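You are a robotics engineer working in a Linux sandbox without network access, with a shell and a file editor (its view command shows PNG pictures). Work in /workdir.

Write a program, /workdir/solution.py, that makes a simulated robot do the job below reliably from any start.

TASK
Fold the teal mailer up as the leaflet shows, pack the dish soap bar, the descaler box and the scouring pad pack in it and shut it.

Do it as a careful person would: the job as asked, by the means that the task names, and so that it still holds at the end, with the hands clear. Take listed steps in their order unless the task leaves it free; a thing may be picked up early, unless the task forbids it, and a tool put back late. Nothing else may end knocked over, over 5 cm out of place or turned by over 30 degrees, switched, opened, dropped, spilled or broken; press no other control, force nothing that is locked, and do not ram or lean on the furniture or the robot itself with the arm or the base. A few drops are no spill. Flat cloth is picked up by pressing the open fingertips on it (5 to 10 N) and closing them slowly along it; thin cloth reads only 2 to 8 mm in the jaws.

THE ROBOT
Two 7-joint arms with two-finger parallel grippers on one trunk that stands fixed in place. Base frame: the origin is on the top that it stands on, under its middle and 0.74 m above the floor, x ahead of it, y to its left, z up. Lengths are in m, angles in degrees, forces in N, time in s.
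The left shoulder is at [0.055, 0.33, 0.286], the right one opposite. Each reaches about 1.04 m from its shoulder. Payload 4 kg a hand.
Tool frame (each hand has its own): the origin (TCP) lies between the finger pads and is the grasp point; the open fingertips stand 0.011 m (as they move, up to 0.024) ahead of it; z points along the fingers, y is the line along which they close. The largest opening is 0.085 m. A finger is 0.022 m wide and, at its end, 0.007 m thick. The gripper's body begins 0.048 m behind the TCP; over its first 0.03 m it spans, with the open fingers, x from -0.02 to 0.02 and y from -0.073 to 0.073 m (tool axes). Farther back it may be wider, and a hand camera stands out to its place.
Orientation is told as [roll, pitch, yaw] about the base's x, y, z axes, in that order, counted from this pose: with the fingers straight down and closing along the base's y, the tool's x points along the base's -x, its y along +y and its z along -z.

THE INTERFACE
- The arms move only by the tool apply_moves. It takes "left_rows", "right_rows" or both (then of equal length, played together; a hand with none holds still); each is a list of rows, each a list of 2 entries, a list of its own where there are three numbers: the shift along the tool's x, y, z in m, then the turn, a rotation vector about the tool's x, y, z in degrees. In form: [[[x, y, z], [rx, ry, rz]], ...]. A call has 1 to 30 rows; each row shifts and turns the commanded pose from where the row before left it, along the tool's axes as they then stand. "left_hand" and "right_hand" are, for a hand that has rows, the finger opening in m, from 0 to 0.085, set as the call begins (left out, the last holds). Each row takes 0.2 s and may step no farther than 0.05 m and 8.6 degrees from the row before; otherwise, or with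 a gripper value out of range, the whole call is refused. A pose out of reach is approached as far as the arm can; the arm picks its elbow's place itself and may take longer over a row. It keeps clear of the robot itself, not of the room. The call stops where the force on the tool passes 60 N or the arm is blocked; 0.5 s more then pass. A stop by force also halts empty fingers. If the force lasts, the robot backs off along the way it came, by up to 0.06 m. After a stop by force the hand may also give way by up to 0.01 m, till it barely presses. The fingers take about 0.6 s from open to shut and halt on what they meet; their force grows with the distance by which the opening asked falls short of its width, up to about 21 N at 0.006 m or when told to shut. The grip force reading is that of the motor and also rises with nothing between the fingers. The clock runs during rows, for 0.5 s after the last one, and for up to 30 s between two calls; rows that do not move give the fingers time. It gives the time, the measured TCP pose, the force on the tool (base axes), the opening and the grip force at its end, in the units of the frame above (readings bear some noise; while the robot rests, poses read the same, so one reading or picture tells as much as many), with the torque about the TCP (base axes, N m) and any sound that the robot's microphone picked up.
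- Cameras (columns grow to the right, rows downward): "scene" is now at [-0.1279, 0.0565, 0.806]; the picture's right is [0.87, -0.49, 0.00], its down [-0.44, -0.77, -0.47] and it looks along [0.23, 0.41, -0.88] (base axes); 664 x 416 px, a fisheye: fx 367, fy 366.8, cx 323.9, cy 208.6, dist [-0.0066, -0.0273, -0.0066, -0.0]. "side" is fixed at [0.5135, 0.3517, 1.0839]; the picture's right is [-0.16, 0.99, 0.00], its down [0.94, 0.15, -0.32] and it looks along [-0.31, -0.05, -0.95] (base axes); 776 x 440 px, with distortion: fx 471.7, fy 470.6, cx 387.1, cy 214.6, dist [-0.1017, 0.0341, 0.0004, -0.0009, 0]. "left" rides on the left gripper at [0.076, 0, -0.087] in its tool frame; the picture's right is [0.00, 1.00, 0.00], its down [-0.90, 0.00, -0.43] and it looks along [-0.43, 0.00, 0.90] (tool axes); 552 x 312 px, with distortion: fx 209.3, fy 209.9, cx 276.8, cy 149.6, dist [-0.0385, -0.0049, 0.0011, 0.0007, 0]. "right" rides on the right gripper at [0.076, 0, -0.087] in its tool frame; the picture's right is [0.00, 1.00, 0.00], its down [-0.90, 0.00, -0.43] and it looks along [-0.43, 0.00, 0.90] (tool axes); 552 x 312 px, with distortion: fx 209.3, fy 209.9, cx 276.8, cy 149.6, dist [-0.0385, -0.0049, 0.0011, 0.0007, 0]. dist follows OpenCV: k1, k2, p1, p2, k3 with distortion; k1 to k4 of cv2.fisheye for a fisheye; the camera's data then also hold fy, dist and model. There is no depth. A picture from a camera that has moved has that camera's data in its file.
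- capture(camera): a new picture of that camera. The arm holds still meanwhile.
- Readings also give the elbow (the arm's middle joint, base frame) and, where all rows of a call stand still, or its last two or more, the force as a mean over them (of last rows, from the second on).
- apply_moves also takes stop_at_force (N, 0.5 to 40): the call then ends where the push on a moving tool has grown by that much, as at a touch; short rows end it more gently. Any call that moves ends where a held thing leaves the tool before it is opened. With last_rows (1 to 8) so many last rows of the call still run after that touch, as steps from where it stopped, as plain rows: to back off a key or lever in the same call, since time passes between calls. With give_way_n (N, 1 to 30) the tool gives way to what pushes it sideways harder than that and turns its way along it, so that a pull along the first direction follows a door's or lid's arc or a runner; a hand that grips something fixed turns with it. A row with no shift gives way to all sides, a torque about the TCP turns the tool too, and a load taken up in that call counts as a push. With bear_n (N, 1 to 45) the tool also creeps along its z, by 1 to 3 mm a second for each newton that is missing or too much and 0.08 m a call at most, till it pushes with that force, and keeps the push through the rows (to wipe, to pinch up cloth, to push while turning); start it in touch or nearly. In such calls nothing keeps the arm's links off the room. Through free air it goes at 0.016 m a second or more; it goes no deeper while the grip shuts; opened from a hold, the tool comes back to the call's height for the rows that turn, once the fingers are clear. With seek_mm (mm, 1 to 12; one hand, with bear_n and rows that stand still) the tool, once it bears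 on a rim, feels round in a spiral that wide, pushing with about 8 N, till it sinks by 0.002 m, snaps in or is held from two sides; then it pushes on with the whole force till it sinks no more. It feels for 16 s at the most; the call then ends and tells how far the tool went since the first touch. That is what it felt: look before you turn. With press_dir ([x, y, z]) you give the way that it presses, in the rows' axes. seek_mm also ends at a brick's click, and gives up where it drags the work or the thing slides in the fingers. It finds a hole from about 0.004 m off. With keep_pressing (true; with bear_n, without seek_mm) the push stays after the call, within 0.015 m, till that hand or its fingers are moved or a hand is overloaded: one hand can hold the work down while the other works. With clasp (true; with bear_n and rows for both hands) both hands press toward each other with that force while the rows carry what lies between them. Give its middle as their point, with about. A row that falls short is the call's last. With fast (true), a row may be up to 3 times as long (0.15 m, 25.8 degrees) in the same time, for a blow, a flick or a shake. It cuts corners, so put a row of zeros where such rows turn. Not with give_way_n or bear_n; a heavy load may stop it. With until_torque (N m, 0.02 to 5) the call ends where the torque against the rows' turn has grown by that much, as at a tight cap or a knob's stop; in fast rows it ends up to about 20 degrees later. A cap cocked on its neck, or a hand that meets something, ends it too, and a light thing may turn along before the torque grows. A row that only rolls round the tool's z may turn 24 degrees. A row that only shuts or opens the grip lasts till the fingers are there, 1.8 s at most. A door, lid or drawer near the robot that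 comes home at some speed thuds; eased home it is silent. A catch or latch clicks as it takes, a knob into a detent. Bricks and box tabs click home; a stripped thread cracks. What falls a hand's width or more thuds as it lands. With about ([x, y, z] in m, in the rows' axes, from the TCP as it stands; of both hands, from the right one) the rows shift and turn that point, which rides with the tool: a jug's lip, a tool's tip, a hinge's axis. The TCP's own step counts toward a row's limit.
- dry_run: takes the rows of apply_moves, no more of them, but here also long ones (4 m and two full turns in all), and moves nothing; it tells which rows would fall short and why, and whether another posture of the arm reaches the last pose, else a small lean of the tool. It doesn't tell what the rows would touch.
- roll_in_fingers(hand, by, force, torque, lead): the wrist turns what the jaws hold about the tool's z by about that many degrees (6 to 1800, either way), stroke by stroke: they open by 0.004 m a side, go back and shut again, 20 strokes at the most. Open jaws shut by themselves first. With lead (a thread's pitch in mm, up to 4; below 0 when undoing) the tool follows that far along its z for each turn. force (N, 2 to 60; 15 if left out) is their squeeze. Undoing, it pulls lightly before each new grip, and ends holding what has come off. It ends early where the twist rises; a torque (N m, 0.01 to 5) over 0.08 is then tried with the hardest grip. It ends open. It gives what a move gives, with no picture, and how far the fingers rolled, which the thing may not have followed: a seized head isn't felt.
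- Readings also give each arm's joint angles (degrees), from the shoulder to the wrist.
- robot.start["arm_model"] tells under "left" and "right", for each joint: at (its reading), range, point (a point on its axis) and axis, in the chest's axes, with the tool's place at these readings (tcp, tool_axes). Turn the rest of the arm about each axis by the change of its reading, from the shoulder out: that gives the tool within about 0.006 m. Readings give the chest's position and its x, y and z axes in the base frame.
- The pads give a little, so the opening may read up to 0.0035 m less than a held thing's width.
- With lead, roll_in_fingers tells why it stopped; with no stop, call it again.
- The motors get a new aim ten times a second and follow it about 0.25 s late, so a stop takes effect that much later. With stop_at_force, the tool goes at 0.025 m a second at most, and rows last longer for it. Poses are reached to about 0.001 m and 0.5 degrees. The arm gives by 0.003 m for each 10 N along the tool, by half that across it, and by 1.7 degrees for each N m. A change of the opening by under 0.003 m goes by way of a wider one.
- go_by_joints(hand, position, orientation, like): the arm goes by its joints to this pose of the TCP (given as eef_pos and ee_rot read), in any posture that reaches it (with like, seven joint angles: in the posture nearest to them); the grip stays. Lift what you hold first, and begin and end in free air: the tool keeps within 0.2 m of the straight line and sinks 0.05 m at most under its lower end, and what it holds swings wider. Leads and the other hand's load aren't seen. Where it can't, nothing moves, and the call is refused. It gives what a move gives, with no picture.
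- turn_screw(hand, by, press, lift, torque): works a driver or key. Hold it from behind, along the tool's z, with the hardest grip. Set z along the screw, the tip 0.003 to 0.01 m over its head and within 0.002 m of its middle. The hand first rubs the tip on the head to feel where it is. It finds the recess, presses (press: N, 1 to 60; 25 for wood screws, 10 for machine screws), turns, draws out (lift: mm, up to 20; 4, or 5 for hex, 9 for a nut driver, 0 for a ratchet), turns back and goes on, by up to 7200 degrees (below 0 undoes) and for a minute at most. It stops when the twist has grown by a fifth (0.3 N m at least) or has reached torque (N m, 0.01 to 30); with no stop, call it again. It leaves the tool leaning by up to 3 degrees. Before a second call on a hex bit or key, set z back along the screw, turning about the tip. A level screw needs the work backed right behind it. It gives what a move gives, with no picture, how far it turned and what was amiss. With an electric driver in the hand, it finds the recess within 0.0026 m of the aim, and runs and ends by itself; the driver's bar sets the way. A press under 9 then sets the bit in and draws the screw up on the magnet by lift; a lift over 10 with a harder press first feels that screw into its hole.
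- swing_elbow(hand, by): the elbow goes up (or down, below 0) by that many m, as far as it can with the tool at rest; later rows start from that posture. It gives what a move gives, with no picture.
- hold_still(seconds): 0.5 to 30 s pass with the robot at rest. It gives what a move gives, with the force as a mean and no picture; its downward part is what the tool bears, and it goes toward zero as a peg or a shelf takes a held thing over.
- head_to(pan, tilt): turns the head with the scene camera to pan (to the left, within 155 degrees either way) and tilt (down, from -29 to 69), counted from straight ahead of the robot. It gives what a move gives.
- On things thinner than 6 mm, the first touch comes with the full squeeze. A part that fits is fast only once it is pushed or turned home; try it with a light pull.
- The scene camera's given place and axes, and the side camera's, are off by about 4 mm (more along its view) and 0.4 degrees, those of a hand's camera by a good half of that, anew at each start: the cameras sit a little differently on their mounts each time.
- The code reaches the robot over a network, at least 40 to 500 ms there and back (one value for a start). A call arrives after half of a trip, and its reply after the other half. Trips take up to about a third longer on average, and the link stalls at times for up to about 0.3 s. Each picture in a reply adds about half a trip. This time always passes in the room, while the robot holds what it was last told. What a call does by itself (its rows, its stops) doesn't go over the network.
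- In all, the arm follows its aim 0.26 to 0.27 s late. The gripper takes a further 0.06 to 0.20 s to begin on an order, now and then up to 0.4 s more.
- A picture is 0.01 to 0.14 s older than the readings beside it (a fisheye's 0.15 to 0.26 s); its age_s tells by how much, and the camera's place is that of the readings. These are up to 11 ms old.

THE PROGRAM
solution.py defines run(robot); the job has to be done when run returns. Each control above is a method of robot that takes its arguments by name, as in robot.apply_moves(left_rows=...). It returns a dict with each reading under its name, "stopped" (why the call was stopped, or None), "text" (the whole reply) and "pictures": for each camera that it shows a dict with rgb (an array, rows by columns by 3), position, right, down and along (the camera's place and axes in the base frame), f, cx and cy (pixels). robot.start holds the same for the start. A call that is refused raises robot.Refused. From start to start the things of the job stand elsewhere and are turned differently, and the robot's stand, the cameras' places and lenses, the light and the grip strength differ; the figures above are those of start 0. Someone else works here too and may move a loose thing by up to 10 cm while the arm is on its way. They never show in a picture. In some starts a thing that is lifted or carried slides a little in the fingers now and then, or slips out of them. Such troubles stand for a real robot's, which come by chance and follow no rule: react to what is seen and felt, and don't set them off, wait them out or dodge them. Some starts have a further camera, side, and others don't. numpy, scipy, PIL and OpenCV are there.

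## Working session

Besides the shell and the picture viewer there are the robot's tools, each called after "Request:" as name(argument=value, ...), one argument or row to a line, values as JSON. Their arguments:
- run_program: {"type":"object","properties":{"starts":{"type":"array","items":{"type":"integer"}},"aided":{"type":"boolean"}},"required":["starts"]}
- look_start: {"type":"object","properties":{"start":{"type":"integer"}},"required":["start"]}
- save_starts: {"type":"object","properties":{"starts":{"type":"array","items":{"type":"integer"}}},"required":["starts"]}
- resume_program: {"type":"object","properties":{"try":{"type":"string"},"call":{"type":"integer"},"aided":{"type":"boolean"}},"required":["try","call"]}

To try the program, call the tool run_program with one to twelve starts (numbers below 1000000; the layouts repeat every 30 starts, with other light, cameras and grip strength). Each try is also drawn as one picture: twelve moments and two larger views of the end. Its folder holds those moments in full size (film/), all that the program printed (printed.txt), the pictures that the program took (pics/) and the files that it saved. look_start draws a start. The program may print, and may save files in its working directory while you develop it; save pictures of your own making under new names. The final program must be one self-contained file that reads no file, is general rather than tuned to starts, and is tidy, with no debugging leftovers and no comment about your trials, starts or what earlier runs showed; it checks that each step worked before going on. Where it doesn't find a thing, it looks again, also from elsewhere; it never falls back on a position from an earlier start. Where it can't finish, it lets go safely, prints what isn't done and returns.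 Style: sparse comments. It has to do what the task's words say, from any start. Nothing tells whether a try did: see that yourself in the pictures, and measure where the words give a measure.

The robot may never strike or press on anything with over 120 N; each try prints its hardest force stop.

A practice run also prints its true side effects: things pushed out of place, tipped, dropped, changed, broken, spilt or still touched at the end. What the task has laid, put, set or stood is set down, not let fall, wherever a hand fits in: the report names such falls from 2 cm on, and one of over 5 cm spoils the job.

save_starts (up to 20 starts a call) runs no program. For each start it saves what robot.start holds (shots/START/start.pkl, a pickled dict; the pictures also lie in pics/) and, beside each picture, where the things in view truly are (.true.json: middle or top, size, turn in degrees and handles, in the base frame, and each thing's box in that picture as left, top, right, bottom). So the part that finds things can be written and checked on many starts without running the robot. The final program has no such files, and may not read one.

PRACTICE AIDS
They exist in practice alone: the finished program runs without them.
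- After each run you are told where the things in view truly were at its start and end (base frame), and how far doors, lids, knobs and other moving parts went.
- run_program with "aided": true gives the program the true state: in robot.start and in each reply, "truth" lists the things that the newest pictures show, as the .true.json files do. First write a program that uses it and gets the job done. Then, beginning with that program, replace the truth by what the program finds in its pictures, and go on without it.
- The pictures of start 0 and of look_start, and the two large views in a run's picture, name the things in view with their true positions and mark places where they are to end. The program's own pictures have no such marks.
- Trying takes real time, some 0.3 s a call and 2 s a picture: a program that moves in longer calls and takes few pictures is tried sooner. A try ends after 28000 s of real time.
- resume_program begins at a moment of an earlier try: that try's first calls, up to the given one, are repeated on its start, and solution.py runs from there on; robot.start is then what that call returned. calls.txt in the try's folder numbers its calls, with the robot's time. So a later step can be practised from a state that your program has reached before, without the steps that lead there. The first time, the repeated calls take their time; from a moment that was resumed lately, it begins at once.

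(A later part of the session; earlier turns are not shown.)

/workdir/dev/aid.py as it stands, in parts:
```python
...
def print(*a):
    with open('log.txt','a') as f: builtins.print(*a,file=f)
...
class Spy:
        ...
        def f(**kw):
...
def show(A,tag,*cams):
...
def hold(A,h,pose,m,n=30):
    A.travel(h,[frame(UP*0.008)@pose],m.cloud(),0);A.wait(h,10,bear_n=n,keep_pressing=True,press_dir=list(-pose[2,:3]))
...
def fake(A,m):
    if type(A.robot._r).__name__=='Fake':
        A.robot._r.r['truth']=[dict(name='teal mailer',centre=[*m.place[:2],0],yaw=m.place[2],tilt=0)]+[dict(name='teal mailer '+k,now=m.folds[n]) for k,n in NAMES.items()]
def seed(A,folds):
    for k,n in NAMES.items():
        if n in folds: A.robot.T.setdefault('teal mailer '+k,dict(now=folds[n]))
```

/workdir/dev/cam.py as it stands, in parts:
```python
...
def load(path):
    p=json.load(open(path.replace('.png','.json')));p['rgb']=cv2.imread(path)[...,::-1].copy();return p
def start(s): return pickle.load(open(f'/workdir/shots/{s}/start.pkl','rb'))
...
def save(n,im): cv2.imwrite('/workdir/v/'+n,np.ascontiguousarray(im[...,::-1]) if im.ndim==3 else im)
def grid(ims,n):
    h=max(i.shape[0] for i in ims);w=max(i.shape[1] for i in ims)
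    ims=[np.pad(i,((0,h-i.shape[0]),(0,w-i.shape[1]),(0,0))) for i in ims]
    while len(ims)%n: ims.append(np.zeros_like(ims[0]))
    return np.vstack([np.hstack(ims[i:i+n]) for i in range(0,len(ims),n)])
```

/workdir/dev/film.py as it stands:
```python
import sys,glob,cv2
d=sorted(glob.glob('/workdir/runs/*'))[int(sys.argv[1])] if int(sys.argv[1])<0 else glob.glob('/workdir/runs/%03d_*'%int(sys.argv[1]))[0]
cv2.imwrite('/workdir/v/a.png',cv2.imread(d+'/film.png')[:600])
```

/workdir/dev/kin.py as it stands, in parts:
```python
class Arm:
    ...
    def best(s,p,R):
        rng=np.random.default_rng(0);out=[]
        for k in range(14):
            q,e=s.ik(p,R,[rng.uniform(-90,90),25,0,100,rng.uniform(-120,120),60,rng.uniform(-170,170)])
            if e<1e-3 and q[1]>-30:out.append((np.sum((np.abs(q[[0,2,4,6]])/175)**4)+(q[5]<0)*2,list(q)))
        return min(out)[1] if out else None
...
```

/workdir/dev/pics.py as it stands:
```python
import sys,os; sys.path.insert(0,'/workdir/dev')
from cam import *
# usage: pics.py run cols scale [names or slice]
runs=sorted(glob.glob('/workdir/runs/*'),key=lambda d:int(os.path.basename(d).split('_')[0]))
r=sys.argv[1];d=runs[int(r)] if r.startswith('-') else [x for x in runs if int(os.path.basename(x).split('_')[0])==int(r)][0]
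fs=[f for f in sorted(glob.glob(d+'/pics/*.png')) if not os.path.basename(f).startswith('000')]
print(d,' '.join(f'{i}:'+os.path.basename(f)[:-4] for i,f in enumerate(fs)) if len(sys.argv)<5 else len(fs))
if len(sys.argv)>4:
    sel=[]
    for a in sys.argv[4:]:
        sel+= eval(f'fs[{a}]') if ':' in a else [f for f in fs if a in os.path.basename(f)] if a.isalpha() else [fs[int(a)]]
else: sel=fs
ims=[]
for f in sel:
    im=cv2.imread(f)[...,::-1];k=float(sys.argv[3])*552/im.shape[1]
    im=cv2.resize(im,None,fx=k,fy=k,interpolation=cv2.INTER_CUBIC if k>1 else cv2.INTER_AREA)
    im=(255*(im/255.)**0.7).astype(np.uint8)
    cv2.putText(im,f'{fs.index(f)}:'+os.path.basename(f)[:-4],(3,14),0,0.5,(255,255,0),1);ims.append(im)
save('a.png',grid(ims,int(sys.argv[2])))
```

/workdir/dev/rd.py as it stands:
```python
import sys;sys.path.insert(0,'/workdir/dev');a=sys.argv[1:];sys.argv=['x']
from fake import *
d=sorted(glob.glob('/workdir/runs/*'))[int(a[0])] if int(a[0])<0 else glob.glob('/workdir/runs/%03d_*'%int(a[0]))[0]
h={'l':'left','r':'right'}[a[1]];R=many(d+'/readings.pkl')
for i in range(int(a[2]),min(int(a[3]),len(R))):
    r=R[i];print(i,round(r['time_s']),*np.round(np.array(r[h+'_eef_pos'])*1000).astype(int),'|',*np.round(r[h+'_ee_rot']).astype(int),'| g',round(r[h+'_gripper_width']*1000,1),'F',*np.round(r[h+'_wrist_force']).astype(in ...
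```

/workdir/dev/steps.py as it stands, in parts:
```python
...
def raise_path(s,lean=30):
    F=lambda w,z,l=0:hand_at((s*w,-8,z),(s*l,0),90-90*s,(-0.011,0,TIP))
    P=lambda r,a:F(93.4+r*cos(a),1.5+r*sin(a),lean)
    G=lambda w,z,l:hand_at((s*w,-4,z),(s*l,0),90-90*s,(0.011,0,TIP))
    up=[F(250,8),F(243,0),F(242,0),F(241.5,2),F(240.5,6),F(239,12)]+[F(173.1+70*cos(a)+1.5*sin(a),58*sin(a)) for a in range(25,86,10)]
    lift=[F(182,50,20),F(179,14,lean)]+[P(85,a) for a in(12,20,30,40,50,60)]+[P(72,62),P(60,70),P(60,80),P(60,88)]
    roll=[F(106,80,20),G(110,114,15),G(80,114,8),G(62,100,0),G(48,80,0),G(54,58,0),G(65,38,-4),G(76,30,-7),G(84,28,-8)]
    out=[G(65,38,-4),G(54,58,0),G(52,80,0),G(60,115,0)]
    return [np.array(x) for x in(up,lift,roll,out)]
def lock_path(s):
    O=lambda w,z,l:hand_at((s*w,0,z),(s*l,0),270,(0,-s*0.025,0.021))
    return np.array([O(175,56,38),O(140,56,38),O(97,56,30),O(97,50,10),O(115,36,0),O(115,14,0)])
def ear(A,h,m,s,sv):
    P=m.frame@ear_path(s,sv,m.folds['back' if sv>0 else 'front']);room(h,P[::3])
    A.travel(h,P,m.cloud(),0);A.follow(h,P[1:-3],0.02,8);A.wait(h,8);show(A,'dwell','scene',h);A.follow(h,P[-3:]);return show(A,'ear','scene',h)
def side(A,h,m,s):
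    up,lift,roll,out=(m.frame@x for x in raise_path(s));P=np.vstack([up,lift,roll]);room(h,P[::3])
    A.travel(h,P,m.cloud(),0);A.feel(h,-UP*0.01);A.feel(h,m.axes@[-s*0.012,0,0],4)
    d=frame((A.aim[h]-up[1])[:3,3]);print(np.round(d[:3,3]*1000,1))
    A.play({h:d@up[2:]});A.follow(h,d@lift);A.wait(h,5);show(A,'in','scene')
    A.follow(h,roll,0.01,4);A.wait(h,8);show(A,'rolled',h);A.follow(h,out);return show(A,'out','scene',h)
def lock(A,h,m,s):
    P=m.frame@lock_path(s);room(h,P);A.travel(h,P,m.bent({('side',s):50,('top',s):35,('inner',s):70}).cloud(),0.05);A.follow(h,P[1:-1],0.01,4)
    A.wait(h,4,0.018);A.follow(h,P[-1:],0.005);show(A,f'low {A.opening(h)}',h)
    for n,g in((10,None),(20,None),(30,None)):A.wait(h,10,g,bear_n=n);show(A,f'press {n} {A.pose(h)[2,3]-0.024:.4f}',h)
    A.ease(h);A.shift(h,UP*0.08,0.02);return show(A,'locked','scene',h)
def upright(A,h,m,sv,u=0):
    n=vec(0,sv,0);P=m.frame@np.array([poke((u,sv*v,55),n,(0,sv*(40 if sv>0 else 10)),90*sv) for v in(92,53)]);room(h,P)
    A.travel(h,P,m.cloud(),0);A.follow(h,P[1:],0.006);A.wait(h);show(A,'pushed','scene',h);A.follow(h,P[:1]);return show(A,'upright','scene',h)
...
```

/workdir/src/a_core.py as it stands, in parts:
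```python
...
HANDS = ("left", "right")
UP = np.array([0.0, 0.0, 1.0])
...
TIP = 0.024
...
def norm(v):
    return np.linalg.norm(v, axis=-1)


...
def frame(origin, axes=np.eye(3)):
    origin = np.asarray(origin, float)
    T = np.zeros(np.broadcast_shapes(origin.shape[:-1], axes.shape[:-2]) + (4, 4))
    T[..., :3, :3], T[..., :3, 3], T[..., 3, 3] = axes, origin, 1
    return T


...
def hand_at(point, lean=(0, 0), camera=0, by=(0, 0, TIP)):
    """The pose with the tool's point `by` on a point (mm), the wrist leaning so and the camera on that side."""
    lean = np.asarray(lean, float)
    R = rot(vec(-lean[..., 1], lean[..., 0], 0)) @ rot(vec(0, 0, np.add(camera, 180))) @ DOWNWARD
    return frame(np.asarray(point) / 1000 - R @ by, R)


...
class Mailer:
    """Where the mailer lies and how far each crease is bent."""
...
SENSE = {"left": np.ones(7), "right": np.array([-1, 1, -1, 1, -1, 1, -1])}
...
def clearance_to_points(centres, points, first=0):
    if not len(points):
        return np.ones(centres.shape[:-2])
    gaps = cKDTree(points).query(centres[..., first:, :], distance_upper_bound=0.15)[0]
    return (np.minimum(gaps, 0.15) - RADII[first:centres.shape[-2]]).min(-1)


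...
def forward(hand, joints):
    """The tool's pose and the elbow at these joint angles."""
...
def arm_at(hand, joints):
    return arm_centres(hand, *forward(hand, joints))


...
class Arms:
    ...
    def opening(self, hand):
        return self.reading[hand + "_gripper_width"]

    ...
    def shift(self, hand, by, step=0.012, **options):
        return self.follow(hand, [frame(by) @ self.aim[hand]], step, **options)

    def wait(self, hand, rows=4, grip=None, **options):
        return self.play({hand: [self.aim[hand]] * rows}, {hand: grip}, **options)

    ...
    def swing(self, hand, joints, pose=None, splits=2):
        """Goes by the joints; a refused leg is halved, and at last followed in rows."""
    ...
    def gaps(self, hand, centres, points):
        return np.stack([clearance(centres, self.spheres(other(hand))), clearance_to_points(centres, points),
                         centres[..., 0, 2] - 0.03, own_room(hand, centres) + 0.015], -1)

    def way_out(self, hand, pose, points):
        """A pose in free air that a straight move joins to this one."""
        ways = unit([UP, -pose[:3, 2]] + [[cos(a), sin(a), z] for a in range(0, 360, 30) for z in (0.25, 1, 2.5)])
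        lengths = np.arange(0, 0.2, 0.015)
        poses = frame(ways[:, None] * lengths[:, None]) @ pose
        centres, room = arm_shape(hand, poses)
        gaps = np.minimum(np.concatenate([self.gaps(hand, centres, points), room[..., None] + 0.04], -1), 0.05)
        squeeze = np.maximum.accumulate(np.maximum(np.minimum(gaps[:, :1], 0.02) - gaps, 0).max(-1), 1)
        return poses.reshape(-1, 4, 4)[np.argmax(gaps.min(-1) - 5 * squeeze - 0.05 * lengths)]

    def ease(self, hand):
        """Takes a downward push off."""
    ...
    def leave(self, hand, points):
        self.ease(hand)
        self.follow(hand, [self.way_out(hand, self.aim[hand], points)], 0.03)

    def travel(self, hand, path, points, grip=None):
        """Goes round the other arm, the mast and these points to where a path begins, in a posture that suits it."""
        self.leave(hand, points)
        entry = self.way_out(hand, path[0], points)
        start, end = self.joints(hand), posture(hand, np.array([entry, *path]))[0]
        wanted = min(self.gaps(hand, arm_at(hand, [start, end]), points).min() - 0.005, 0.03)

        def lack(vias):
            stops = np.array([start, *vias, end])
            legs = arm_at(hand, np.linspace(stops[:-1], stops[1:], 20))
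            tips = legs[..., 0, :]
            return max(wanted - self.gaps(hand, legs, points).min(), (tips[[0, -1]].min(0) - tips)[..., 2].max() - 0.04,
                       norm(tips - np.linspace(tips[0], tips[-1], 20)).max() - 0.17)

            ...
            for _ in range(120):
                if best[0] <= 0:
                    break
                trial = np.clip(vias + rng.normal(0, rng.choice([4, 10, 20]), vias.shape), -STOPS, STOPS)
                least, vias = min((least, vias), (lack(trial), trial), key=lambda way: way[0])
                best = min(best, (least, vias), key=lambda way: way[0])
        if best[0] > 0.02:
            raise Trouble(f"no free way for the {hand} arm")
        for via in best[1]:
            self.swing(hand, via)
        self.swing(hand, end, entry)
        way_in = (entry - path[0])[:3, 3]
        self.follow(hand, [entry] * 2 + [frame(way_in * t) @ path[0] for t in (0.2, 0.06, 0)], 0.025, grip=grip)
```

```bash
cd /workdir && cat > /tmp/t.py <<'E'
import sys;sys.path.insert(0,'dev');sys.argv=['x']
from fake import *
np.set_printoptions(precision=3,suppress=True)
rs=[pickle.load(open(f'shots/{i}/start.pkl','rb')) for i in range(40)]
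for h in HANDS:
    e=[]
    for r in rs:
        T,el=forward(h,np.array(r[h+'_joint angles'])*SENSE[h]);M=r['arm_model'][h]
        e.append([*(r[h+'_eef_pos']-T[:3,3]),*M['point'][0],*r['chest position'],norm(np.add(M['tcp'],r['chest position'])-r[h+'_eef_pos'])])
    print(h,np.array(e)[[0,1,2,20]],np.std(e,0))
    print(np.array(rs[20]['arm_model'][h]['point']),rs[20][h+'_joint angles'],rs[20]['arm_model'][h]['at'])
E
python3 /tmp/t.py
```

```text
left [[ 0.001  0.001 -0.     0.06   0.33  -0.128  0.    -0.     0.286  0.   ]
 [-0.003 -0.     0.002  0.06   0.33  -0.128  0.    -0.     0.286  0.   ]
 [-0.007  0.     0.002  0.06   0.33  -0.128 -0.     0.     0.286  0.   ]
 [ 0.005  0.002 -0.002  0.06   0.33  -0.128  0.     0.     0.286  0.   ]] [0.006 0.004 0.004 0.    0.    0.    0.    0.    0.    0.   ]
[[ 0.06   0.33  -0.128]
 [ 0.058  0.335  0.   ]
 [ 0.133  0.37   0.194]
 [ 0.214  0.395  0.386]
 [ 0.362  0.539  0.354]
 [ 0.434  0.614  0.338]
 [ 0.435  0.614  0.17 ]] [-20.8, 23.1, 25.6, 77.8, -9.9, 81.3, -133.9] [-20.77, 23.07, 25.65, 77.78, -9.88, 81.35, -133.87]
right [[-0.001  0.001  0.     0.06  -0.33  -0.128  0.    -0.     0.286  0.   ]
 [ 0.009 -0.002 -0.005  0.06  -0.33  -0.128  0.    -0.     0.286  0.   ]
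 [-0.009 -0.001  0.006  0.06  -0.33  -0.128 -0.     0.     0.286  0.   ]
 [-0.001  0.001  0.     0.06  -0.33  -0.128  0.     0.     0.286  0.   ]] [0.01  0.003 0.005 0.    0.    0.    0.    0.    0.    0.   ]
[[ 0.06  -0.33  -0.128]
 [ 0.064 -0.334  0.   ]
 [ 0.125 -0.277  0.193]
 [ 0.178 -0.211  0.386]
 [ 0.308 -0.058  0.33 ]
 [ 0.376  0.017  0.301]
 [ 0.376  0.018  0.134]] [47.1, 23.4, -0.7, 82.3, 0.3, 74.4, 132.2] [47.1, 23.38, -0.72, 82.27, 0.29, 74.36, 132.16]
```

```bash
cd /workdir; python3 - <<'E'
s=open('/workdir/src/a_core.py').read()
s=s.replace("room[..., None] + 0.04], -1), 0.05)","room[..., None] + 0.06], -1), 0.07)")
s=s.replace("points).min() - 0.005, 0.03)","points).min(0) - 0.005, [0.03, 0.06, 0.03, 0.03])").replace("wanted = min(self.gaps","wanted = np.minimum(self.gaps")
s=s.replace("return max(wanted - self.gaps(hand, legs, points).min(), (tips","return max((wanted - self.gaps(hand, legs, points)).max(), (tips")
s=s.replace('''        for via in best[1]:
            self.swing(hand, via)
        self.swing(hand, end, entry)
''','''        for a, b in zip([start, *best[1]], [*best[1], end]):
            line = np.linspace(a, b, 21)[1:]
            need = np.cumsum(np.abs(b - a).max() / 20 / np.interp(self.gaps(hand, arm_at(hand, line), points)[:, 1], [0.04, 0.2], [18, 90]))
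            legs = int(np.ceil(need[-1]))
            for via in line[np.searchsorted(need, need[-1] * np.arange(1, legs) / legs)]:
                self.swing(hand, via)
            self.swing(hand, b, entry if b is end else None)
''')
s=s.replace("distance_upper_bound=0.15)[0]","distance_upper_bound=0.25)[0]").replace("np.minimum(gaps, 0.15)","np.minimum(gaps, 0.25)")
s=s.replace('''        self.leave(hand, points)
        entry =''','''        self.leave(hand, points)
        if self.opening(hand) > 0.01:
            self.wait(hand, 1, 0)
        entry =''')
open('/workdir/src/a_core.py','w').write(s)
E
cat > dev/e24.py <<'E'
@guard
def run(A):
    seed(A,{'front':86,'back':70,'lid':16,'tuck':-17,('back ear',1):90});fake(A,Mailer((.325,.04,-90),{'front':86,'back':70,'lid':16,'tuck':-17}));m=show(A,'start','scene','left')
    hold(A,'left',m.frame@hand_at((-75,0,3),(-20,0),180),m)
    m=ear(A,'right',m,1,-1)
    m=upright(A,'right',m,-1,50);m=upright(A,'right',m,1,50)
    m=side(A,'right',m,1);m=lock(A,'right',m,1)
E
dev/mk e24; python3 dev/fake.py 41 end|tail -2
```

```text
room right [0.019 0.023 0.053 0.047 0.01  0.01 ]
1.6 s
```

Request:
resume_program(
  try="043_start20",
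  call=207,
  aided=true,
)

```text
start 20: the program ran to its end; ended at 692 s after 59 calls; force stops 1, the hardest at 60 N; side effects: sink parcel is still touched; sink parcel right side is still touched; picture: runs/045_start20/film.png
truly, at the start (base frame, m): teal mailer middle [0.253, -0.019, 0.002], turned 93.0 degrees; dish soap bar middle [0.254, 0.475, 0.009], turned 57.0 degrees; teal mailer inside top [0.249, -0.02, 0.003], turned 93.0 degrees; descaler box middle [-0.003, 0.202, 0.008], turned 38.0 degrees; scouring pad pack middle [0.221, 0.384, 0.008], turned -179.0 degrees; teal mailer front wall middle [0.342, -0.015, 0.002], turned to -0.0 degrees (shut 90.0, open 0.0); teal mailer right front ear middle [0.335, 0.098, 0.002], turned to -0.0 degrees (shut 90.0, open 0.0); teal mailer left front ear middle [0.346, -0.128, 0.002], turned to -0.0 degrees (shut 90.0, open 0.0); teal mailer right outer wall middle [0.247, 0.11, 0.002], turned to -0.0 degrees (shut 90.0, open 0.0); teal mailer right wall top middle [0.245, 0.15, 0.002], turned to 0.0 degrees (shut 90.0, open 0.0); teal mailer left outer wall middle [0.26, -0.149, 0.002], turned to -0.0 degrees (shut 90.0, open 0.0); teal mailer back wall middle [0.164, -0.024, 0.002], turned to -0.0 degrees (shut 90.0, open 0.0); teal mailer right inner wall middle [0.243, 0.189, 0.002], turned to 0.0 degrees (shut 90.0, open 0.0); teal mailer right back ear middle [0.16, 0.089, 0.002], turned to 0.0 degrees (shut 90.0, open 0.0); teal mailer left wall top middle [0.262, -0.189, 0.002], turned to 0.0 degrees (shut 90.0, open 0.0); teal mailer left back ear middle [0.171, -0.137, 0.002], turned to 0.0 degrees (shut 90.0, open 0.0)
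truly, at the end (base frame, m): teal mailer middle [0.324, 0.042, 0.006], turned -91.0 degrees; dish soap bar middle [0.254, 0.475, 0.009], turned 57.0 degrees; teal mailer inside top [0.328, 0.042, 0.008], turned -91.0 degrees; descaler box middle [-0.003, 0.202, 0.008], turned 38.0 degrees; scouring pad pack middle [0.221, 0.384, 0.008], turned -179.0 degrees; teal mailer right wall top middle [0.322, -0.083, 0.081], turned to -4.1 degrees (shut 90.0, open 0.0); teal mailer right inner wall middle [0.322, -0.085, 0.119], turned to 29.5 degrees (shut 90.0, open 0.0); teal mailer right outer wall middle [0.322, -0.066, 0.045], turned to 62.2 degrees (shut 90.0, open 0.0); teal mailer left outer wall middle [0.326, 0.172, 0.002], turned to 3.0 degrees (shut 90.0, open 0.0); teal mailer left front ear middle [0.268, 0.158, 0.035], turned to -5.8 degrees (shut 90.0, open 0.0); teal mailer right front ear middle [0.291, -0.045, 0.048], turned to 89.4 degrees (shut 90.0, open 0.0); teal mailer left back ear middle [0.387, 0.156, 0.035], turned to -10.6 degrees (shut 90.0, open 0.0); teal mailer right back ear middle [0.356, -0.046, 0.049], turned to 90.2 degrees (shut 90.0, open 0.0); teal mailer right lid wing middle [0.378, -0.061, 0.134], turned to -0.0 degrees (shut 90.0, open 0.0); teal mailer left wall top middle [0.327, 0.212, 0.002], turned to -0.4 degrees (shut 90.0, open 0.0); teal mailer front wall middle [0.269, 0.045, 0.042], turned to 85.8 degrees (shut 90.0, open 0.0)
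truly, parts that move: teal mailer front wall turns from 90 (shut) to 0 (open) degrees: -0 at the start, -0 to 90.7 on the way, 85.8 at the end; teal mailer right front ear turns from 90 (shut) to 0 (open) degrees: -0 at the start, -5.4 to 160 on the way, 89.4 at the end; teal mailer left front ear turns from 90 (shut) to 0 (open) degrees: -0 at the start, -8.5 to -0 on the way, -5.8 at the end; teal mailer right outer wall turns from 90 (shut) to 0 (open) degrees: -0 at the start, -0 to 62.2 on the way, 62.2 at the end; teal mailer right wall top turns from 90 (shut) to 0 (open) degrees: 0 at the start, -4.1 to 12.7 on the way, -4.1 at the end; teal mailer left outer wall turns from 90 (shut) to 0 (open) degrees: -0 at the start, -0 to 3 on the way, 3 at the end; teal mailer back wall turns from 90 (shut) to 0 (open) degrees: -0 at the start, -0 to 86.5 on the way, 84.4 at the end; teal mailer right inner wall turns from 90 (shut) to 0 (open) degrees: 0 at the start, -0.2 to 63.6 on the way, 29.5 at the end
```

```bash
cd /workdir && dev/log | grep -v room
```

```text
/workdir/runs/045_start20 266 691.8 s apply_moves
start #2 t580 L0.9,-0.1,0.5 R0.8,-0.1,0.9 M325,40,-90 fr=86 ba=70 li=16 tu=-17 fe+=-5 be+=90 fe-=-5 w-=-15
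dwell #22 t627 L-3.3,-0.5,30.4 R0.5,0.5,0.3 M325,39,-90 fr=68 ba=70 fe+=160 be+=90 fe-=-6 be-=-11
ear #25 t632 L-2.9,-0.3,29.7 R-0.2,0.1,-0.3 M325,39,-90 fr=70 ba=70 fe+=90 be+=90 fe-=-6 be-=-11
pushed #34 t645 L-3.4,0.4,31.0 R0.7,-1.6,0.3 M325,39,-90 fr=91 ba=70 fe+=90 be+=90 fe-=-8 be-=-11 w-=-15
upright #37 t647 L-1.9,-0.1,30.5 R0.1,-0.1,-0.6 M325,39,-90 fr=86 ba=70 li=16 fe+=90 fe-=-6 be-=-11 w-=-15
pushed #47 t666 L-1.8,-2.7,31.6 R1.6,4.3,0.5 M323,39,-91 fr=86 ba=86 li=12 fe+=90 be+=90 fe-=-6 be-=-11 w-=-26
upright #50 t668 L-2.6,-1.3,31.4 R-0.2,0.4,-0.3 M323,39,-91 fr=86 ba=84 li=14 be+=90 fe-=-6 be-=-11 w-=-18
  0.045  0.03 ]
[-0.3 -1.7 -0.2]
   >> stopped in row 24 (right hand): the force on the tool passed its limit at 60 N (the readings are from after the stop); the commanded pose is now the m
Trouble('stopped in row 24 (right hand): the force on the tool passed its limit at 60 N (the readings are from after the stop); the commanded pose is now the measured one') [('run', 532), ('side', 508), ('follow', 322), 
```

```bash
cd /workdir && python3 dev/rd.py -1 r 36 60; python3 dev/rd.py -1 l 39 60; python3 -c "
import cv2;im=cv2.imread('/workdir/runs/045_start20/film.png')[600:];cv2.imwrite('/workdir/v/a.png',im)"; cat dev/e14.py | head -8
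```

```text
36 669 478 -31 117 | 0 -40 180 | g 0.0 F -1 0 -1 
37 672 510 -192 230 | 13 12 156 | g 0.0 F -1 0 0 
38 675 396 -205 156 | 1 5 117 | g 0.0 F 0 0 -1 
39 677 311 -222 122 | 0 0 89 | g 0.0 F 0 -1 0 
40 679 310 -222 31 | 0 0 89 | g 0.0 F 0 0 1 
41 682 311 -222 24 | 0 0 89 | g 0.0 F 0 0 0 stopped in row 11 (right hand)
42 684 310 -216 24 | 0 0 89 | g 0.0 F 0 0 0 stopped in row 8 (right hand):
43 686 312 -155 82 | 0 0 89 | g 0.0 F 0 -1 0 
44 692 314 -101 84 | 0 -31 89 | g 0.0 F 0 -2 0 stopped in row 24 (right hand)
39 677 324 122 28 | 0 -20 -90 | g 0.1 F -1 2 30 
40 679 324 122 29 | 0 -20 -90 | g 0.1 F -1 2 31 
41 682 324 122 29 | 0 -20 -90 | g 0.1 F -1 2 29 stopped in row 11 (right hand)
42 684 324 122 29 | 0 -20 -90 | g 0.1 F -2 1 30 stopped in row 8 (right hand):
43 686 324 122 29 | 0 -20 -90 | g 0.1 F -2 1 30 
44 692 323 122 30 | 0 -20 -90 | g 0.1 F 0 1 6 stopped in row 24 (right hand)
def side(A,h,m,s):
    F=lambda w,z,l=0:d@m.frame@hand_at((s*w,-8,z),(s*l,0),90-90*s,(-0.011,0,TIP))
    d=np.eye(4);d=frame((A.aim[h]-F(243,0))[:3,3])
    up=[(242,0),(241.5,2),(240.5,6),(239,12)]+[(173.1+70*cos(a)+1.5*sin(a),58*sin(a)) for a in range(25,86,10)]
    A.play({h:[F(*q) for q in up]});show(A,'up','scene')
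    room(h,[F(179,14,30)])
    A.follow(h,[F(182,50,20),F(179,14,30)]);show(A,'down','scene')
    P=lambda r,a:F(93.4+r*cos(a),1.5+r*sin(a),30)
```

View /workdir/v/a.png

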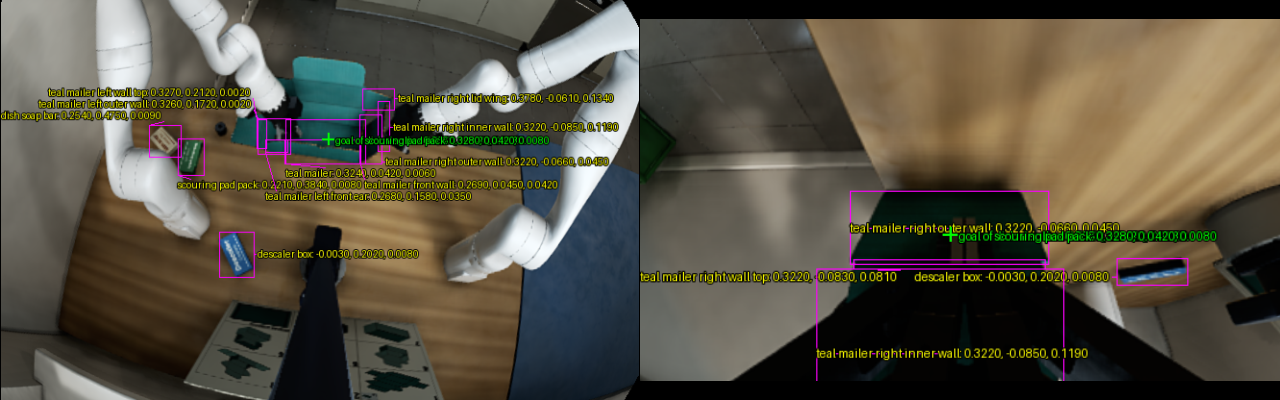

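```bash
cd /workdir; python3 - <<'E'
s=open('/workdir/dev/steps.py').read()
s=s.replace("[P(85,a) for a in(12,20,30,40,50,60)]+[P(72,62),P(60,70),P(60,80),P(60,88)]","[P(r,a) for r,a in((86,12),(87,20),(88,30),(89,40),(90,50),(90,60),(90,70),(90,80),(92,90))]")
s=s.replace("roll=[F(106,80,20),G(110,114,15)","roll=[G(104,110,15)")
open('/workdir/dev/steps.py','w').write(s)
E
cat > dev/e24.py <<'E'
@guard
def run(A):
    seed(A,{'front':86,'back':84,'lid':16,'tuck':-17,('back ear',1):90,('front ear',1):90});m=show(A,'start','scene','left')
    A.ease('left');A.shift('left',UP*0.006);A.shift('left',m.axes[:,0]*0.03);A.wait('left',10,bear_n=30,keep_pressing=True,press_dir=list(-A.aim['left'][2,:3]))
    m=side(A,'right',m,1);m=lock(A,'right',m,1)
E
dev/mk e24; python3 dev/fake.py 45 end|tail -2
```

```text
room right [0.011 0.015 0.047 0.048 0.01  0.01 ]
0.8 s
```

Request:
resume_program(
  try="045_start20",
  call=257,
  aided=true,
)

```text
start 20: the program ran to its end; ended at 753 s after 44 calls; force stops 0; side effects: sink parcel is still touched; sink parcel right inner is still touched; picture: runs/046_start20/film.png
truly, at the start (base frame, m): teal mailer middle [0.253, -0.019, 0.002], turned 93.0 degrees; dish soap bar middle [0.254, 0.475, 0.009], turned 57.0 degrees; teal mailer inside top [0.249, -0.02, 0.003], turned 93.0 degrees; descaler box middle [-0.003, 0.202, 0.008], turned 38.0 degrees; scouring pad pack middle [0.221, 0.384, 0.008], turned -179.0 degrees; teal mailer front wall middle [0.342, -0.015, 0.002], turned to -0.0 degrees (shut 90.0, open 0.0); teal mailer right front ear middle [0.335, 0.098, 0.002], turned to -0.0 degrees (shut 90.0, open 0.0); teal mailer left front ear middle [0.346, -0.128, 0.002], turned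 to -0.0 degrees (shut 90.0, open 0.0); teal mailer right outer wall middle [0.247, 0.11, 0.002], turned to -0.0 degrees (shut 90.0, open 0.0); teal mailer right wall top middle [0.245, 0.15, 0.002], turned to 0.0 degrees (shut 90.0, open 0.0); teal mailer left outer wall middle [0.26, -0.149, 0.002], turned to -0.0 degrees (shut 90.0, open 0.0); teal mailer back wall middle [0.164, -0.024, 0.002], turned to -0.0 degrees (shut 90.0, open 0.0); teal mailer right inner wall middle [0.243, 0.189, 0.002], turned to 0.0 degrees (shut 90.0, open 0.0); teal mailer right back ear middle [0.16, 0.089, 0.002], turned to 0.0 degrees (shut 90.0, open 0.0); teal mailer left wall top middle [0.262, -0.189, 0.002], turned to 0.0 degrees (shut 90.0, open 0.0); teal mailer left back ear middle [0.171, -0.137, 0.002], turned to 0.0 degrees (shut 90.0, open 0.0)
truly, at the end (base frame, m): teal mailer middle [0.327, 0.039, 0.002], turned -90.0 degrees; dish soap bar middle [0.254, 0.475, 0.009], turned 57.0 degrees; teal mailer inside top [0.331, 0.039, 0.003], turned -90.0 degrees; descaler box middle [-0.003, 0.202, 0.008], turned 38.0 degrees; scouring pad pack middle [0.221, 0.384, 0.008], turned -179.0 degrees; teal mailer right inner wall middle [0.328, -0.062, 0.077], turned to 73.2 degrees (shut 90.0, open 0.0); teal mailer right wall top middle [0.328, -0.097, 0.064], turned to 36.7 degrees (shut 90.0, open 0.0); teal mailer front wall middle [0.271, 0.038, 0.037], turned to 83.4 degrees (shut 90.0, open 0.0); teal mailer right front ear middle [0.295, -0.052, 0.039], turned to 89.3 degrees (shut 90.0, open 0.0); teal mailer left outer wall middle [0.327, 0.169, 0.002], turned to 0.3 degrees (shut 90.0, open 0.0); teal mailer right back ear middle [0.37, -0.052, 0.042], turned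 to 86.9 degrees (shut 90.0, open 0.0); teal mailer left front ear middle [0.268, 0.151, 0.036], turned to -5.7 degrees (shut 90.0, open 0.0); teal mailer right lid wing middle [0.407, -0.07, 0.12], turned to -0.0 degrees (shut 90.0, open 0.0); teal mailer right outer wall middle [0.328, -0.076, 0.031], turned to 54.4 degrees (shut 90.0, open 0.0); teal mailer back wall middle [0.392, 0.039, 0.036], turned to 70.3 degrees (shut 90.0, open 0.0); teal mailer left back ear middle [0.395, 0.152, 0.033], turned to -10.5 degrees (shut 90.0, open 0.0)
truly, parts that move: teal mailer front wall turns from 90 (shut) to 0 (open) degrees: -0 at the start, -0 to 90.7 on the way, 83.4 at the end; teal mailer right front ear turns from 90 (shut) to 0 (open) degrees: -0 at the start, -5.4 to 160 on the way, 89.3 at the end; teal mailer left front ear turns from 90 (shut) to 0 (open) degrees: -0 at the start, -8.5 to -0 on the way, -5.7 at the end; teal mailer right outer wall turns from 90 (shut) to 0 (open) degrees: -0 at the start, -0 to 90.4 on the way, 54.4 at the end; teal mailer right wall top turns from 90 (shut) to 0 (open) degrees: 0 at the start, 0 to 67 on the way, 36.7 at the end; teal mailer left outer wall turns from 90 (shut) to 0 (open) degrees: -0 at the start, -0 to 0.5 on the way, 0.3 at the end; teal mailer back wall turns from 90 (shut) to 0 (open) degrees: -0 at the start, -0 to 86.5 on the way, 70.3 at the end; teal mailer right inner wall turns from 90 (shut) to 0 (open) degrees: 0 at the start, -0.2 to 124.4 on the way, 73.2 at the end
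```

```bash
cd /workdir && dev/log | grep -v room
```

```text
/workdir/runs/046_start20 301 752.9 s capture
start #2 t668 L-2.2,-0.7,30.0 R0.5,-0.1,-0.2 M323,39,-91 fr=86 ba=84 li=14 be+=90 fe-=-6 be-=-11 w-=-18
  0.031]
[ 0.4 -2.2 -0.4]
in #17 t700 L-3.0,-1.6,31.0 R0.7,-0.3,1.1 M324,38,-92 fr=83 ba=81 be+=90 s+=79 t+=5 i+=52 fe-=-6 be-=-10
rolled #20 t708 L-4.7,0.4,29.6 R-5.0,0.2,2.6 M327,40,-90 fr=83 ba=72 fe+=90 be+=90 s+=90 t+=53 i+=122 fe-=-6 be-=-10
out #23 t710 L-4.1,0.6,30.5 R-0.4,-0.5,1.2 M327,40,-90 fr=83 ba=72 li=18 fe+=90 be+=83 t+=26 i+=69 fe-=-6 be-=-10
low 0.0187 #34 t741 L-3.4,0.2,30.5 R-2.0,-0.5,1.6 M327,39,-90 fr=83 ba=72 fe+=90 be+=90 s+=90 t+=53 i+=122 fe-=-6 be-=-10
press 10 0.0066 #36 t744 L-3.1,0.3,29.1 R-1.4,-2.0,8.0 M327,39,-90 fr=83 ba=72 fe+=90 be+=90 s+=90 t+=55 i+=120 fe-=-6 be-=-10
press 20 0.0059 #38 t746 L-2.9,0.1,28.9 R0.5,-3.0,18.8 M327,39,-90 fr=83 ba=71 fe+=90 be+=90 s+=90 t+=60 i+=116 fe-=-6 be-=-10
press 30 0.0052 #40 t749 L-2.8,0.3,28.6 R1.4,-4.8,29.2 M327,39,-90 fr=83 ba=70 fe+=90 be+=90 s+=90 t+=67 i+=108 fe-=-6 be-=-10
locked #44 t753 L-3.4,0.4,28.3 R0.3,-0.1,0.0 M327,39,-90 fr=83 ba=70 fe+=89 be+=87 s+=54 t+=37 i+=73 fe-=-6 be-=-10
```

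```bash
cd /workdir; cat > dev/e24.py <<'E'
@guard
def run(A):
    seed(A,{'front':83,'back':70,'lid':16,'tuck':-17,('back ear',1):90,('front ear',1):90,('side',1):54,('top',1):37,('inner',1):73});m=show(A,'start','scene','left')
    m=upright(A,'right',m,1,50);m=lock(A,'right',m,1)
E
dev/mk e24; python3 dev/fake.py 46 end|tail -2
```

```text
room right [0.021 0.025 0.054 0.047 0.01  0.01 ]
0.4 s
```

Request:
resume_program(
  try="046_start20",
  call=301,
  aided=true,
)

```text
start 20: the program ran to its end; ended at 814 s after 38 calls; force stops 0; side effects: sink parcel is still touched; sink parcel flap is still touched; picture: runs/047_start20/film.png
truly, at the start (base frame, m): teal mailer middle [0.253, -0.019, 0.002], turned 93.0 degrees; dish soap bar middle [0.254, 0.475, 0.009], turned 57.0 degrees; teal mailer inside top [0.249, -0.02, 0.003], turned 93.0 degrees; descaler box middle [-0.003, 0.202, 0.008], turned 38.0 degrees; scouring pad pack middle [0.221, 0.384, 0.008], turned -179.0 degrees; teal mailer front wall middle [0.342, -0.015, 0.002], turned to -0.0 degrees (shut 90.0, open 0.0); teal mailer right front ear middle [0.335, 0.098, 0.002], turned to -0.0 degrees (shut 90.0, open 0.0); teal mailer left front ear middle [0.346, -0.128, 0.002], turned to -0.0 degrees (shut 90.0, open 0.0); teal mailer right outer wall middle [0.247, 0.11, 0.002], turned to -0.0 degrees (shut 90.0, open 0.0); teal mailer right wall top middle [0.245, 0.15, 0.002], turned to 0.0 degrees (shut 90.0, open 0.0); teal mailer left outer wall middle [0.26, -0.149, 0.002], turned to -0.0 degrees (shut 90.0, open 0.0); teal mailer back wall middle [0.164, -0.024, 0.002], turned to -0.0 degrees (shut 90.0, open 0.0); teal mailer right inner wall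 middle [0.243, 0.189, 0.002], turned to 0.0 degrees (shut 90.0, open 0.0); teal mailer right back ear middle [0.16, 0.089, 0.002], turned to 0.0 degrees (shut 90.0, open 0.0); teal mailer left wall top middle [0.262, -0.189, 0.002], turned to 0.0 degrees (shut 90.0, open 0.0); teal mailer left back ear middle [0.171, -0.137, 0.002], turned to 0.0 degrees (shut 90.0, open 0.0)
truly, at the end (base frame, m): teal mailer middle [0.33, 0.038, 0.002], turned -88.0 degrees; dish soap bar middle [0.254, 0.475, 0.009], turned 57.0 degrees; teal mailer inside top [0.334, 0.038, 0.003], turned -88.0 degrees; descaler box middle [-0.003, 0.202, 0.008], turned 38.0 degrees; scouring pad pack middle [0.221, 0.384, 0.008], turned -179.0 degrees; teal mailer right inner wall middle [0.334, -0.07, 0.082], turned to 70.5 degrees (shut 90.0, open 0.0); teal mailer right lid wing middle [0.399, -0.068, 0.116], turned to 1.4 degrees (shut 90.0, open 0.0); teal mailer front wall middle [0.273, 0.036, 0.037], turned to 82.7 degrees (shut 90.0, open 0.0); teal mailer left outer wall middle [0.325, 0.168, 0.002], turned to 0.3 degrees (shut 90.0, open 0.0); teal mailer left front ear middle [0.267, 0.149, 0.036], turned to -5.7 degrees (shut 90.0, open 0.0); teal mailer right wall top middle [0.336, -0.101, 0.062], turned to 30.6 degrees (shut 90.0, open 0.0); teal mailer back wall middle [0.397, 0.041, 0.035], turned to 67.0 degrees (shut 90.0, open 0.0); teal mailer left back ear middle [0.396, 0.154, 0.032], turned to -9.7 degrees (shut 90.0, open 0.0); teal mailer right front ear middle [0.3, -0.053, 0.039], turned to 89.3 degrees (shut 90.0, open 0.0); teal mailer right back ear middle [0.378, -0.05, 0.043], turned to 89.0 degrees (shut 90.0, open 0.0); teal mailer right outer wall middle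 [0.335, -0.078, 0.03], turned to 51.3 degrees (shut 90.0, open 0.0)
truly, parts that move: teal mailer front wall turns from 90 (shut) to 0 (open) degrees: -0 at the start, -0 to 85.9 on the way, 82.7 at the end; teal mailer right front ear turns from 90 (shut) to 0 (open) degrees: -0 at the start, -0 to 90.1 on the way, 89.3 at the end; teal mailer left front ear turns from 90 (shut) to 0 (open) degrees: -0 at the start, -5.8 to -0 on the way, -5.7 at the end; teal mailer right outer wall turns from 90 (shut) to 0 (open) degrees: -0 at the start, -0 to 90.4 on the way, 51.3 at the end; teal mailer right wall top turns from 90 (shut) to 0 (open) degrees: 0 at the start, 0 to 67 on the way, 30.6 at the end; teal mailer left outer wall turns from 90 (shut) to 0 (open) degrees: -0 at the start, -0 to 0.7 on the way, 0.3 at the end; teal mailer back wall turns from 90 (shut) to 0 (open) degrees: -0 at the start, -0 to 85 on the way, 67 at the end; teal mailer right inner wall turns from 90 (shut) to 0 (open) degrees: 0 at the start, -0.2 to 124.4 on the way, 70.5 at the end
```

```bash
cd /workdir && dev/log | grep -v room
```

```text
/workdir/runs/047_start20 339 814.3 s capture
start #2 t753 L-2.9,0.8,28.7 R0.5,-0.2,0.0 M327,39,-90 fr=83 ba=70 fe+=89 be+=87 s+=54 t+=37 i+=73 fe-=-6 be-=-10
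pushed #13 t775 L-1.9,-2.7,29.2 R1.6,5.8,0.3 M325,38,-91 fr=83 ba=85 li=8 be+=87 s+=51 i+=70 fe-=-6 be-=-10
upright #16 t777 L-2.3,-1.4,28.8 R-0.4,-0.7,0.3 M325,38,-91 fr=83 ba=83 li=14 be+=87 i+=70 fe-=-6 be-=-10 w-=-17
low 0.0187 #26 t801 L-2.0,-4.1,22.6 R9.6,-8.3,23.4 M330,38,-88 fr=83 ba=55 fe+=90 be+=90 w+=2 s+=90 t+=54 i+=120 fe-=-6 be-=-10
press 10 0.0260 #28 t804 L-1.4,-0.5,31.3 R7.6,-4.8,12.2 M330,38,-88 fr=83 ba=55 fe+=90 be+=90 s+=90 t+=53 i+=121 fe-=-6 be-=-10
press 20 0.0241 #30 t806 L-1.8,-3.1,28.8 R8.7,-5.9,18.3 M331,38,-88 fr=83 ba=55 fe+=90 be+=90 s+=90 t+=53 i+=121 fe-=-6 be-=-10
press 30 0.0205 #32 t809 L-3.3,-6.1,29.1 R9.8,-7.4,27.4 M331,38,-88 fr=83 ba=54 fe+=90 be+=90 s+=90 t+=52 i+=121 fe-=-6 be-=-10
locked #38 t814 L-2.0,1.6,29.6 R1.6,-1.2,-0.8 M330,38,-88 fr=83 ba=67 fe+=89 be+=89 s+=51 t+=31 i+=70 fe-=-6 be-=-10
```

```bash
cd /workdir; python3 dev/pics.py -1 3 0.9 4 6 10; python3 dev/rd.py -1 r 12 26
```

```text
/workdir/runs/047_start20 13
12 785 775 -346 317 | 52 -31 -94 | g 0.1 F 0 0 0 
13 788 526 -247 142 | 28 -16 -23 | g 0.1 F 0 0 0 
14 790 322 -183 141 | 38 0 -1 | g 0.1 F 1 0 0 
15 793 322 -131 88 | 38 0 -1 | g 49.5 F 0 0 0 
16 797 328 -50 72 | 4 -2 -3 | g 53.9 F -6 -4 26 
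17 799 326 -54 63 | 2 -1 -2 | g 18.7 F -1 -8 9 
18 801 325 -53 48 | 3 -3 -2 | g 18.7 F -8 -10 23 
19 804 325 -54 50 | 2 -2 -2 | g 18.7 F -4 -8 12 
20 806 325 -53 48 | 3 -3 -2 | g 18.7 F -6 -9 18 
21 809 327 -52 44 | 3 -4 -2 | g 18.7 F -8 -11 28 
22 811 327 -52 48 | 2 -2 -2 | g 19.2 F -4 -8 9 
23 812 327 -52 51 | 2 -1 -2 | g 19.2 F -1 -7 4 
24 813 327 -52 54 | 2 0 -2 | g 18.7 F -1 -5 1 
25 814 328 -48 132 | 0 0 -1 | g 17.7 F -1 -2 -1 
```

View /workdir/v/a.png

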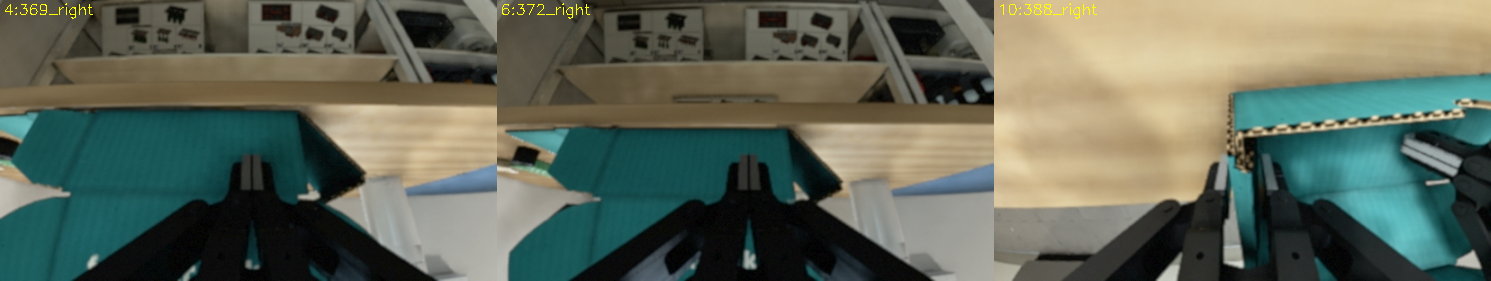

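```bash
cd /workdir && python3 - <<'E'
import sys;sys.path.insert(0,'dev')
from cam import *
fs=sorted(glob.glob('runs/047_start20/film/*.png'));print([f[-10:] for f in fs],cv2.imread(fs[0]).shape)
ims=[cv2.resize(cv2.imread(f)[:200,220:460,::-1],None,fx=2,fy=2,interpolation=cv2.INTER_CUBIC) for f in (fs[7],fs[9],fs[11])]
save('a.png',grid(ims,3))
E
```

```text
['0_668s.png', '1_705s.png', '2_705s.png', '3_744s.png', '4_753s.png', '5_753s.png', '6_775s.png', '7_775s.png', '8_777s.png', '9_814s.png', '0_814s.png', '1_814s.png'] (400, 640, 3)
```

View /workdir/v/a.png

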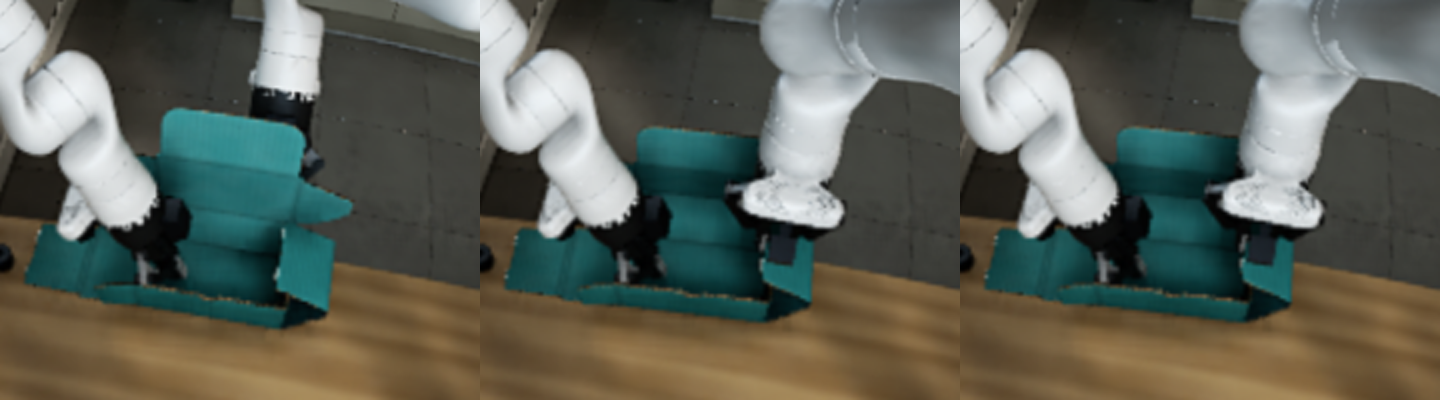

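```bash
cd /workdir; python3 - <<'E'
s=open('/workdir/dev/steps.py').read()
s=s.replace("O=lambda w,z,l:hand_at((s*w,0,z),(s*l,0),270,(0,-s*0.025,0.021))","O=lambda w,z,l:hand_at((s*w,-4,z),(s*l,-12+l*0.25),270,(0,-s*0.025,0.021))")
s=s.replace("G=lambda w,z,l:hand_at((s*w,-4,z),(s*l,0),90-90*s,(0.011,0,TIP))","G=lambda w,z,l:hand_at((s*w,-10,z),(s*l,-14),90-90*s,(0.011,0,TIP))")
open('/workdir/dev/steps.py','w').write(s)
E
cat > dev/e24.py <<'E'
@guard
def run(A):
    seed(A,{'front':83,'back':83,'lid':14,'tuck':-17,('back ear',1):90,('front ear',1):90,('side',1):54,('top',1):37,('inner',1):73});m=show(A,'start','scene','left')
    m=lock(A,'right',m,1)
E
dev/mk e24; python3 dev/fake.py 47|tail -2
```

```text
KeyError('name') [('__init__', 427), ('note', 430)]
0.0 s
```

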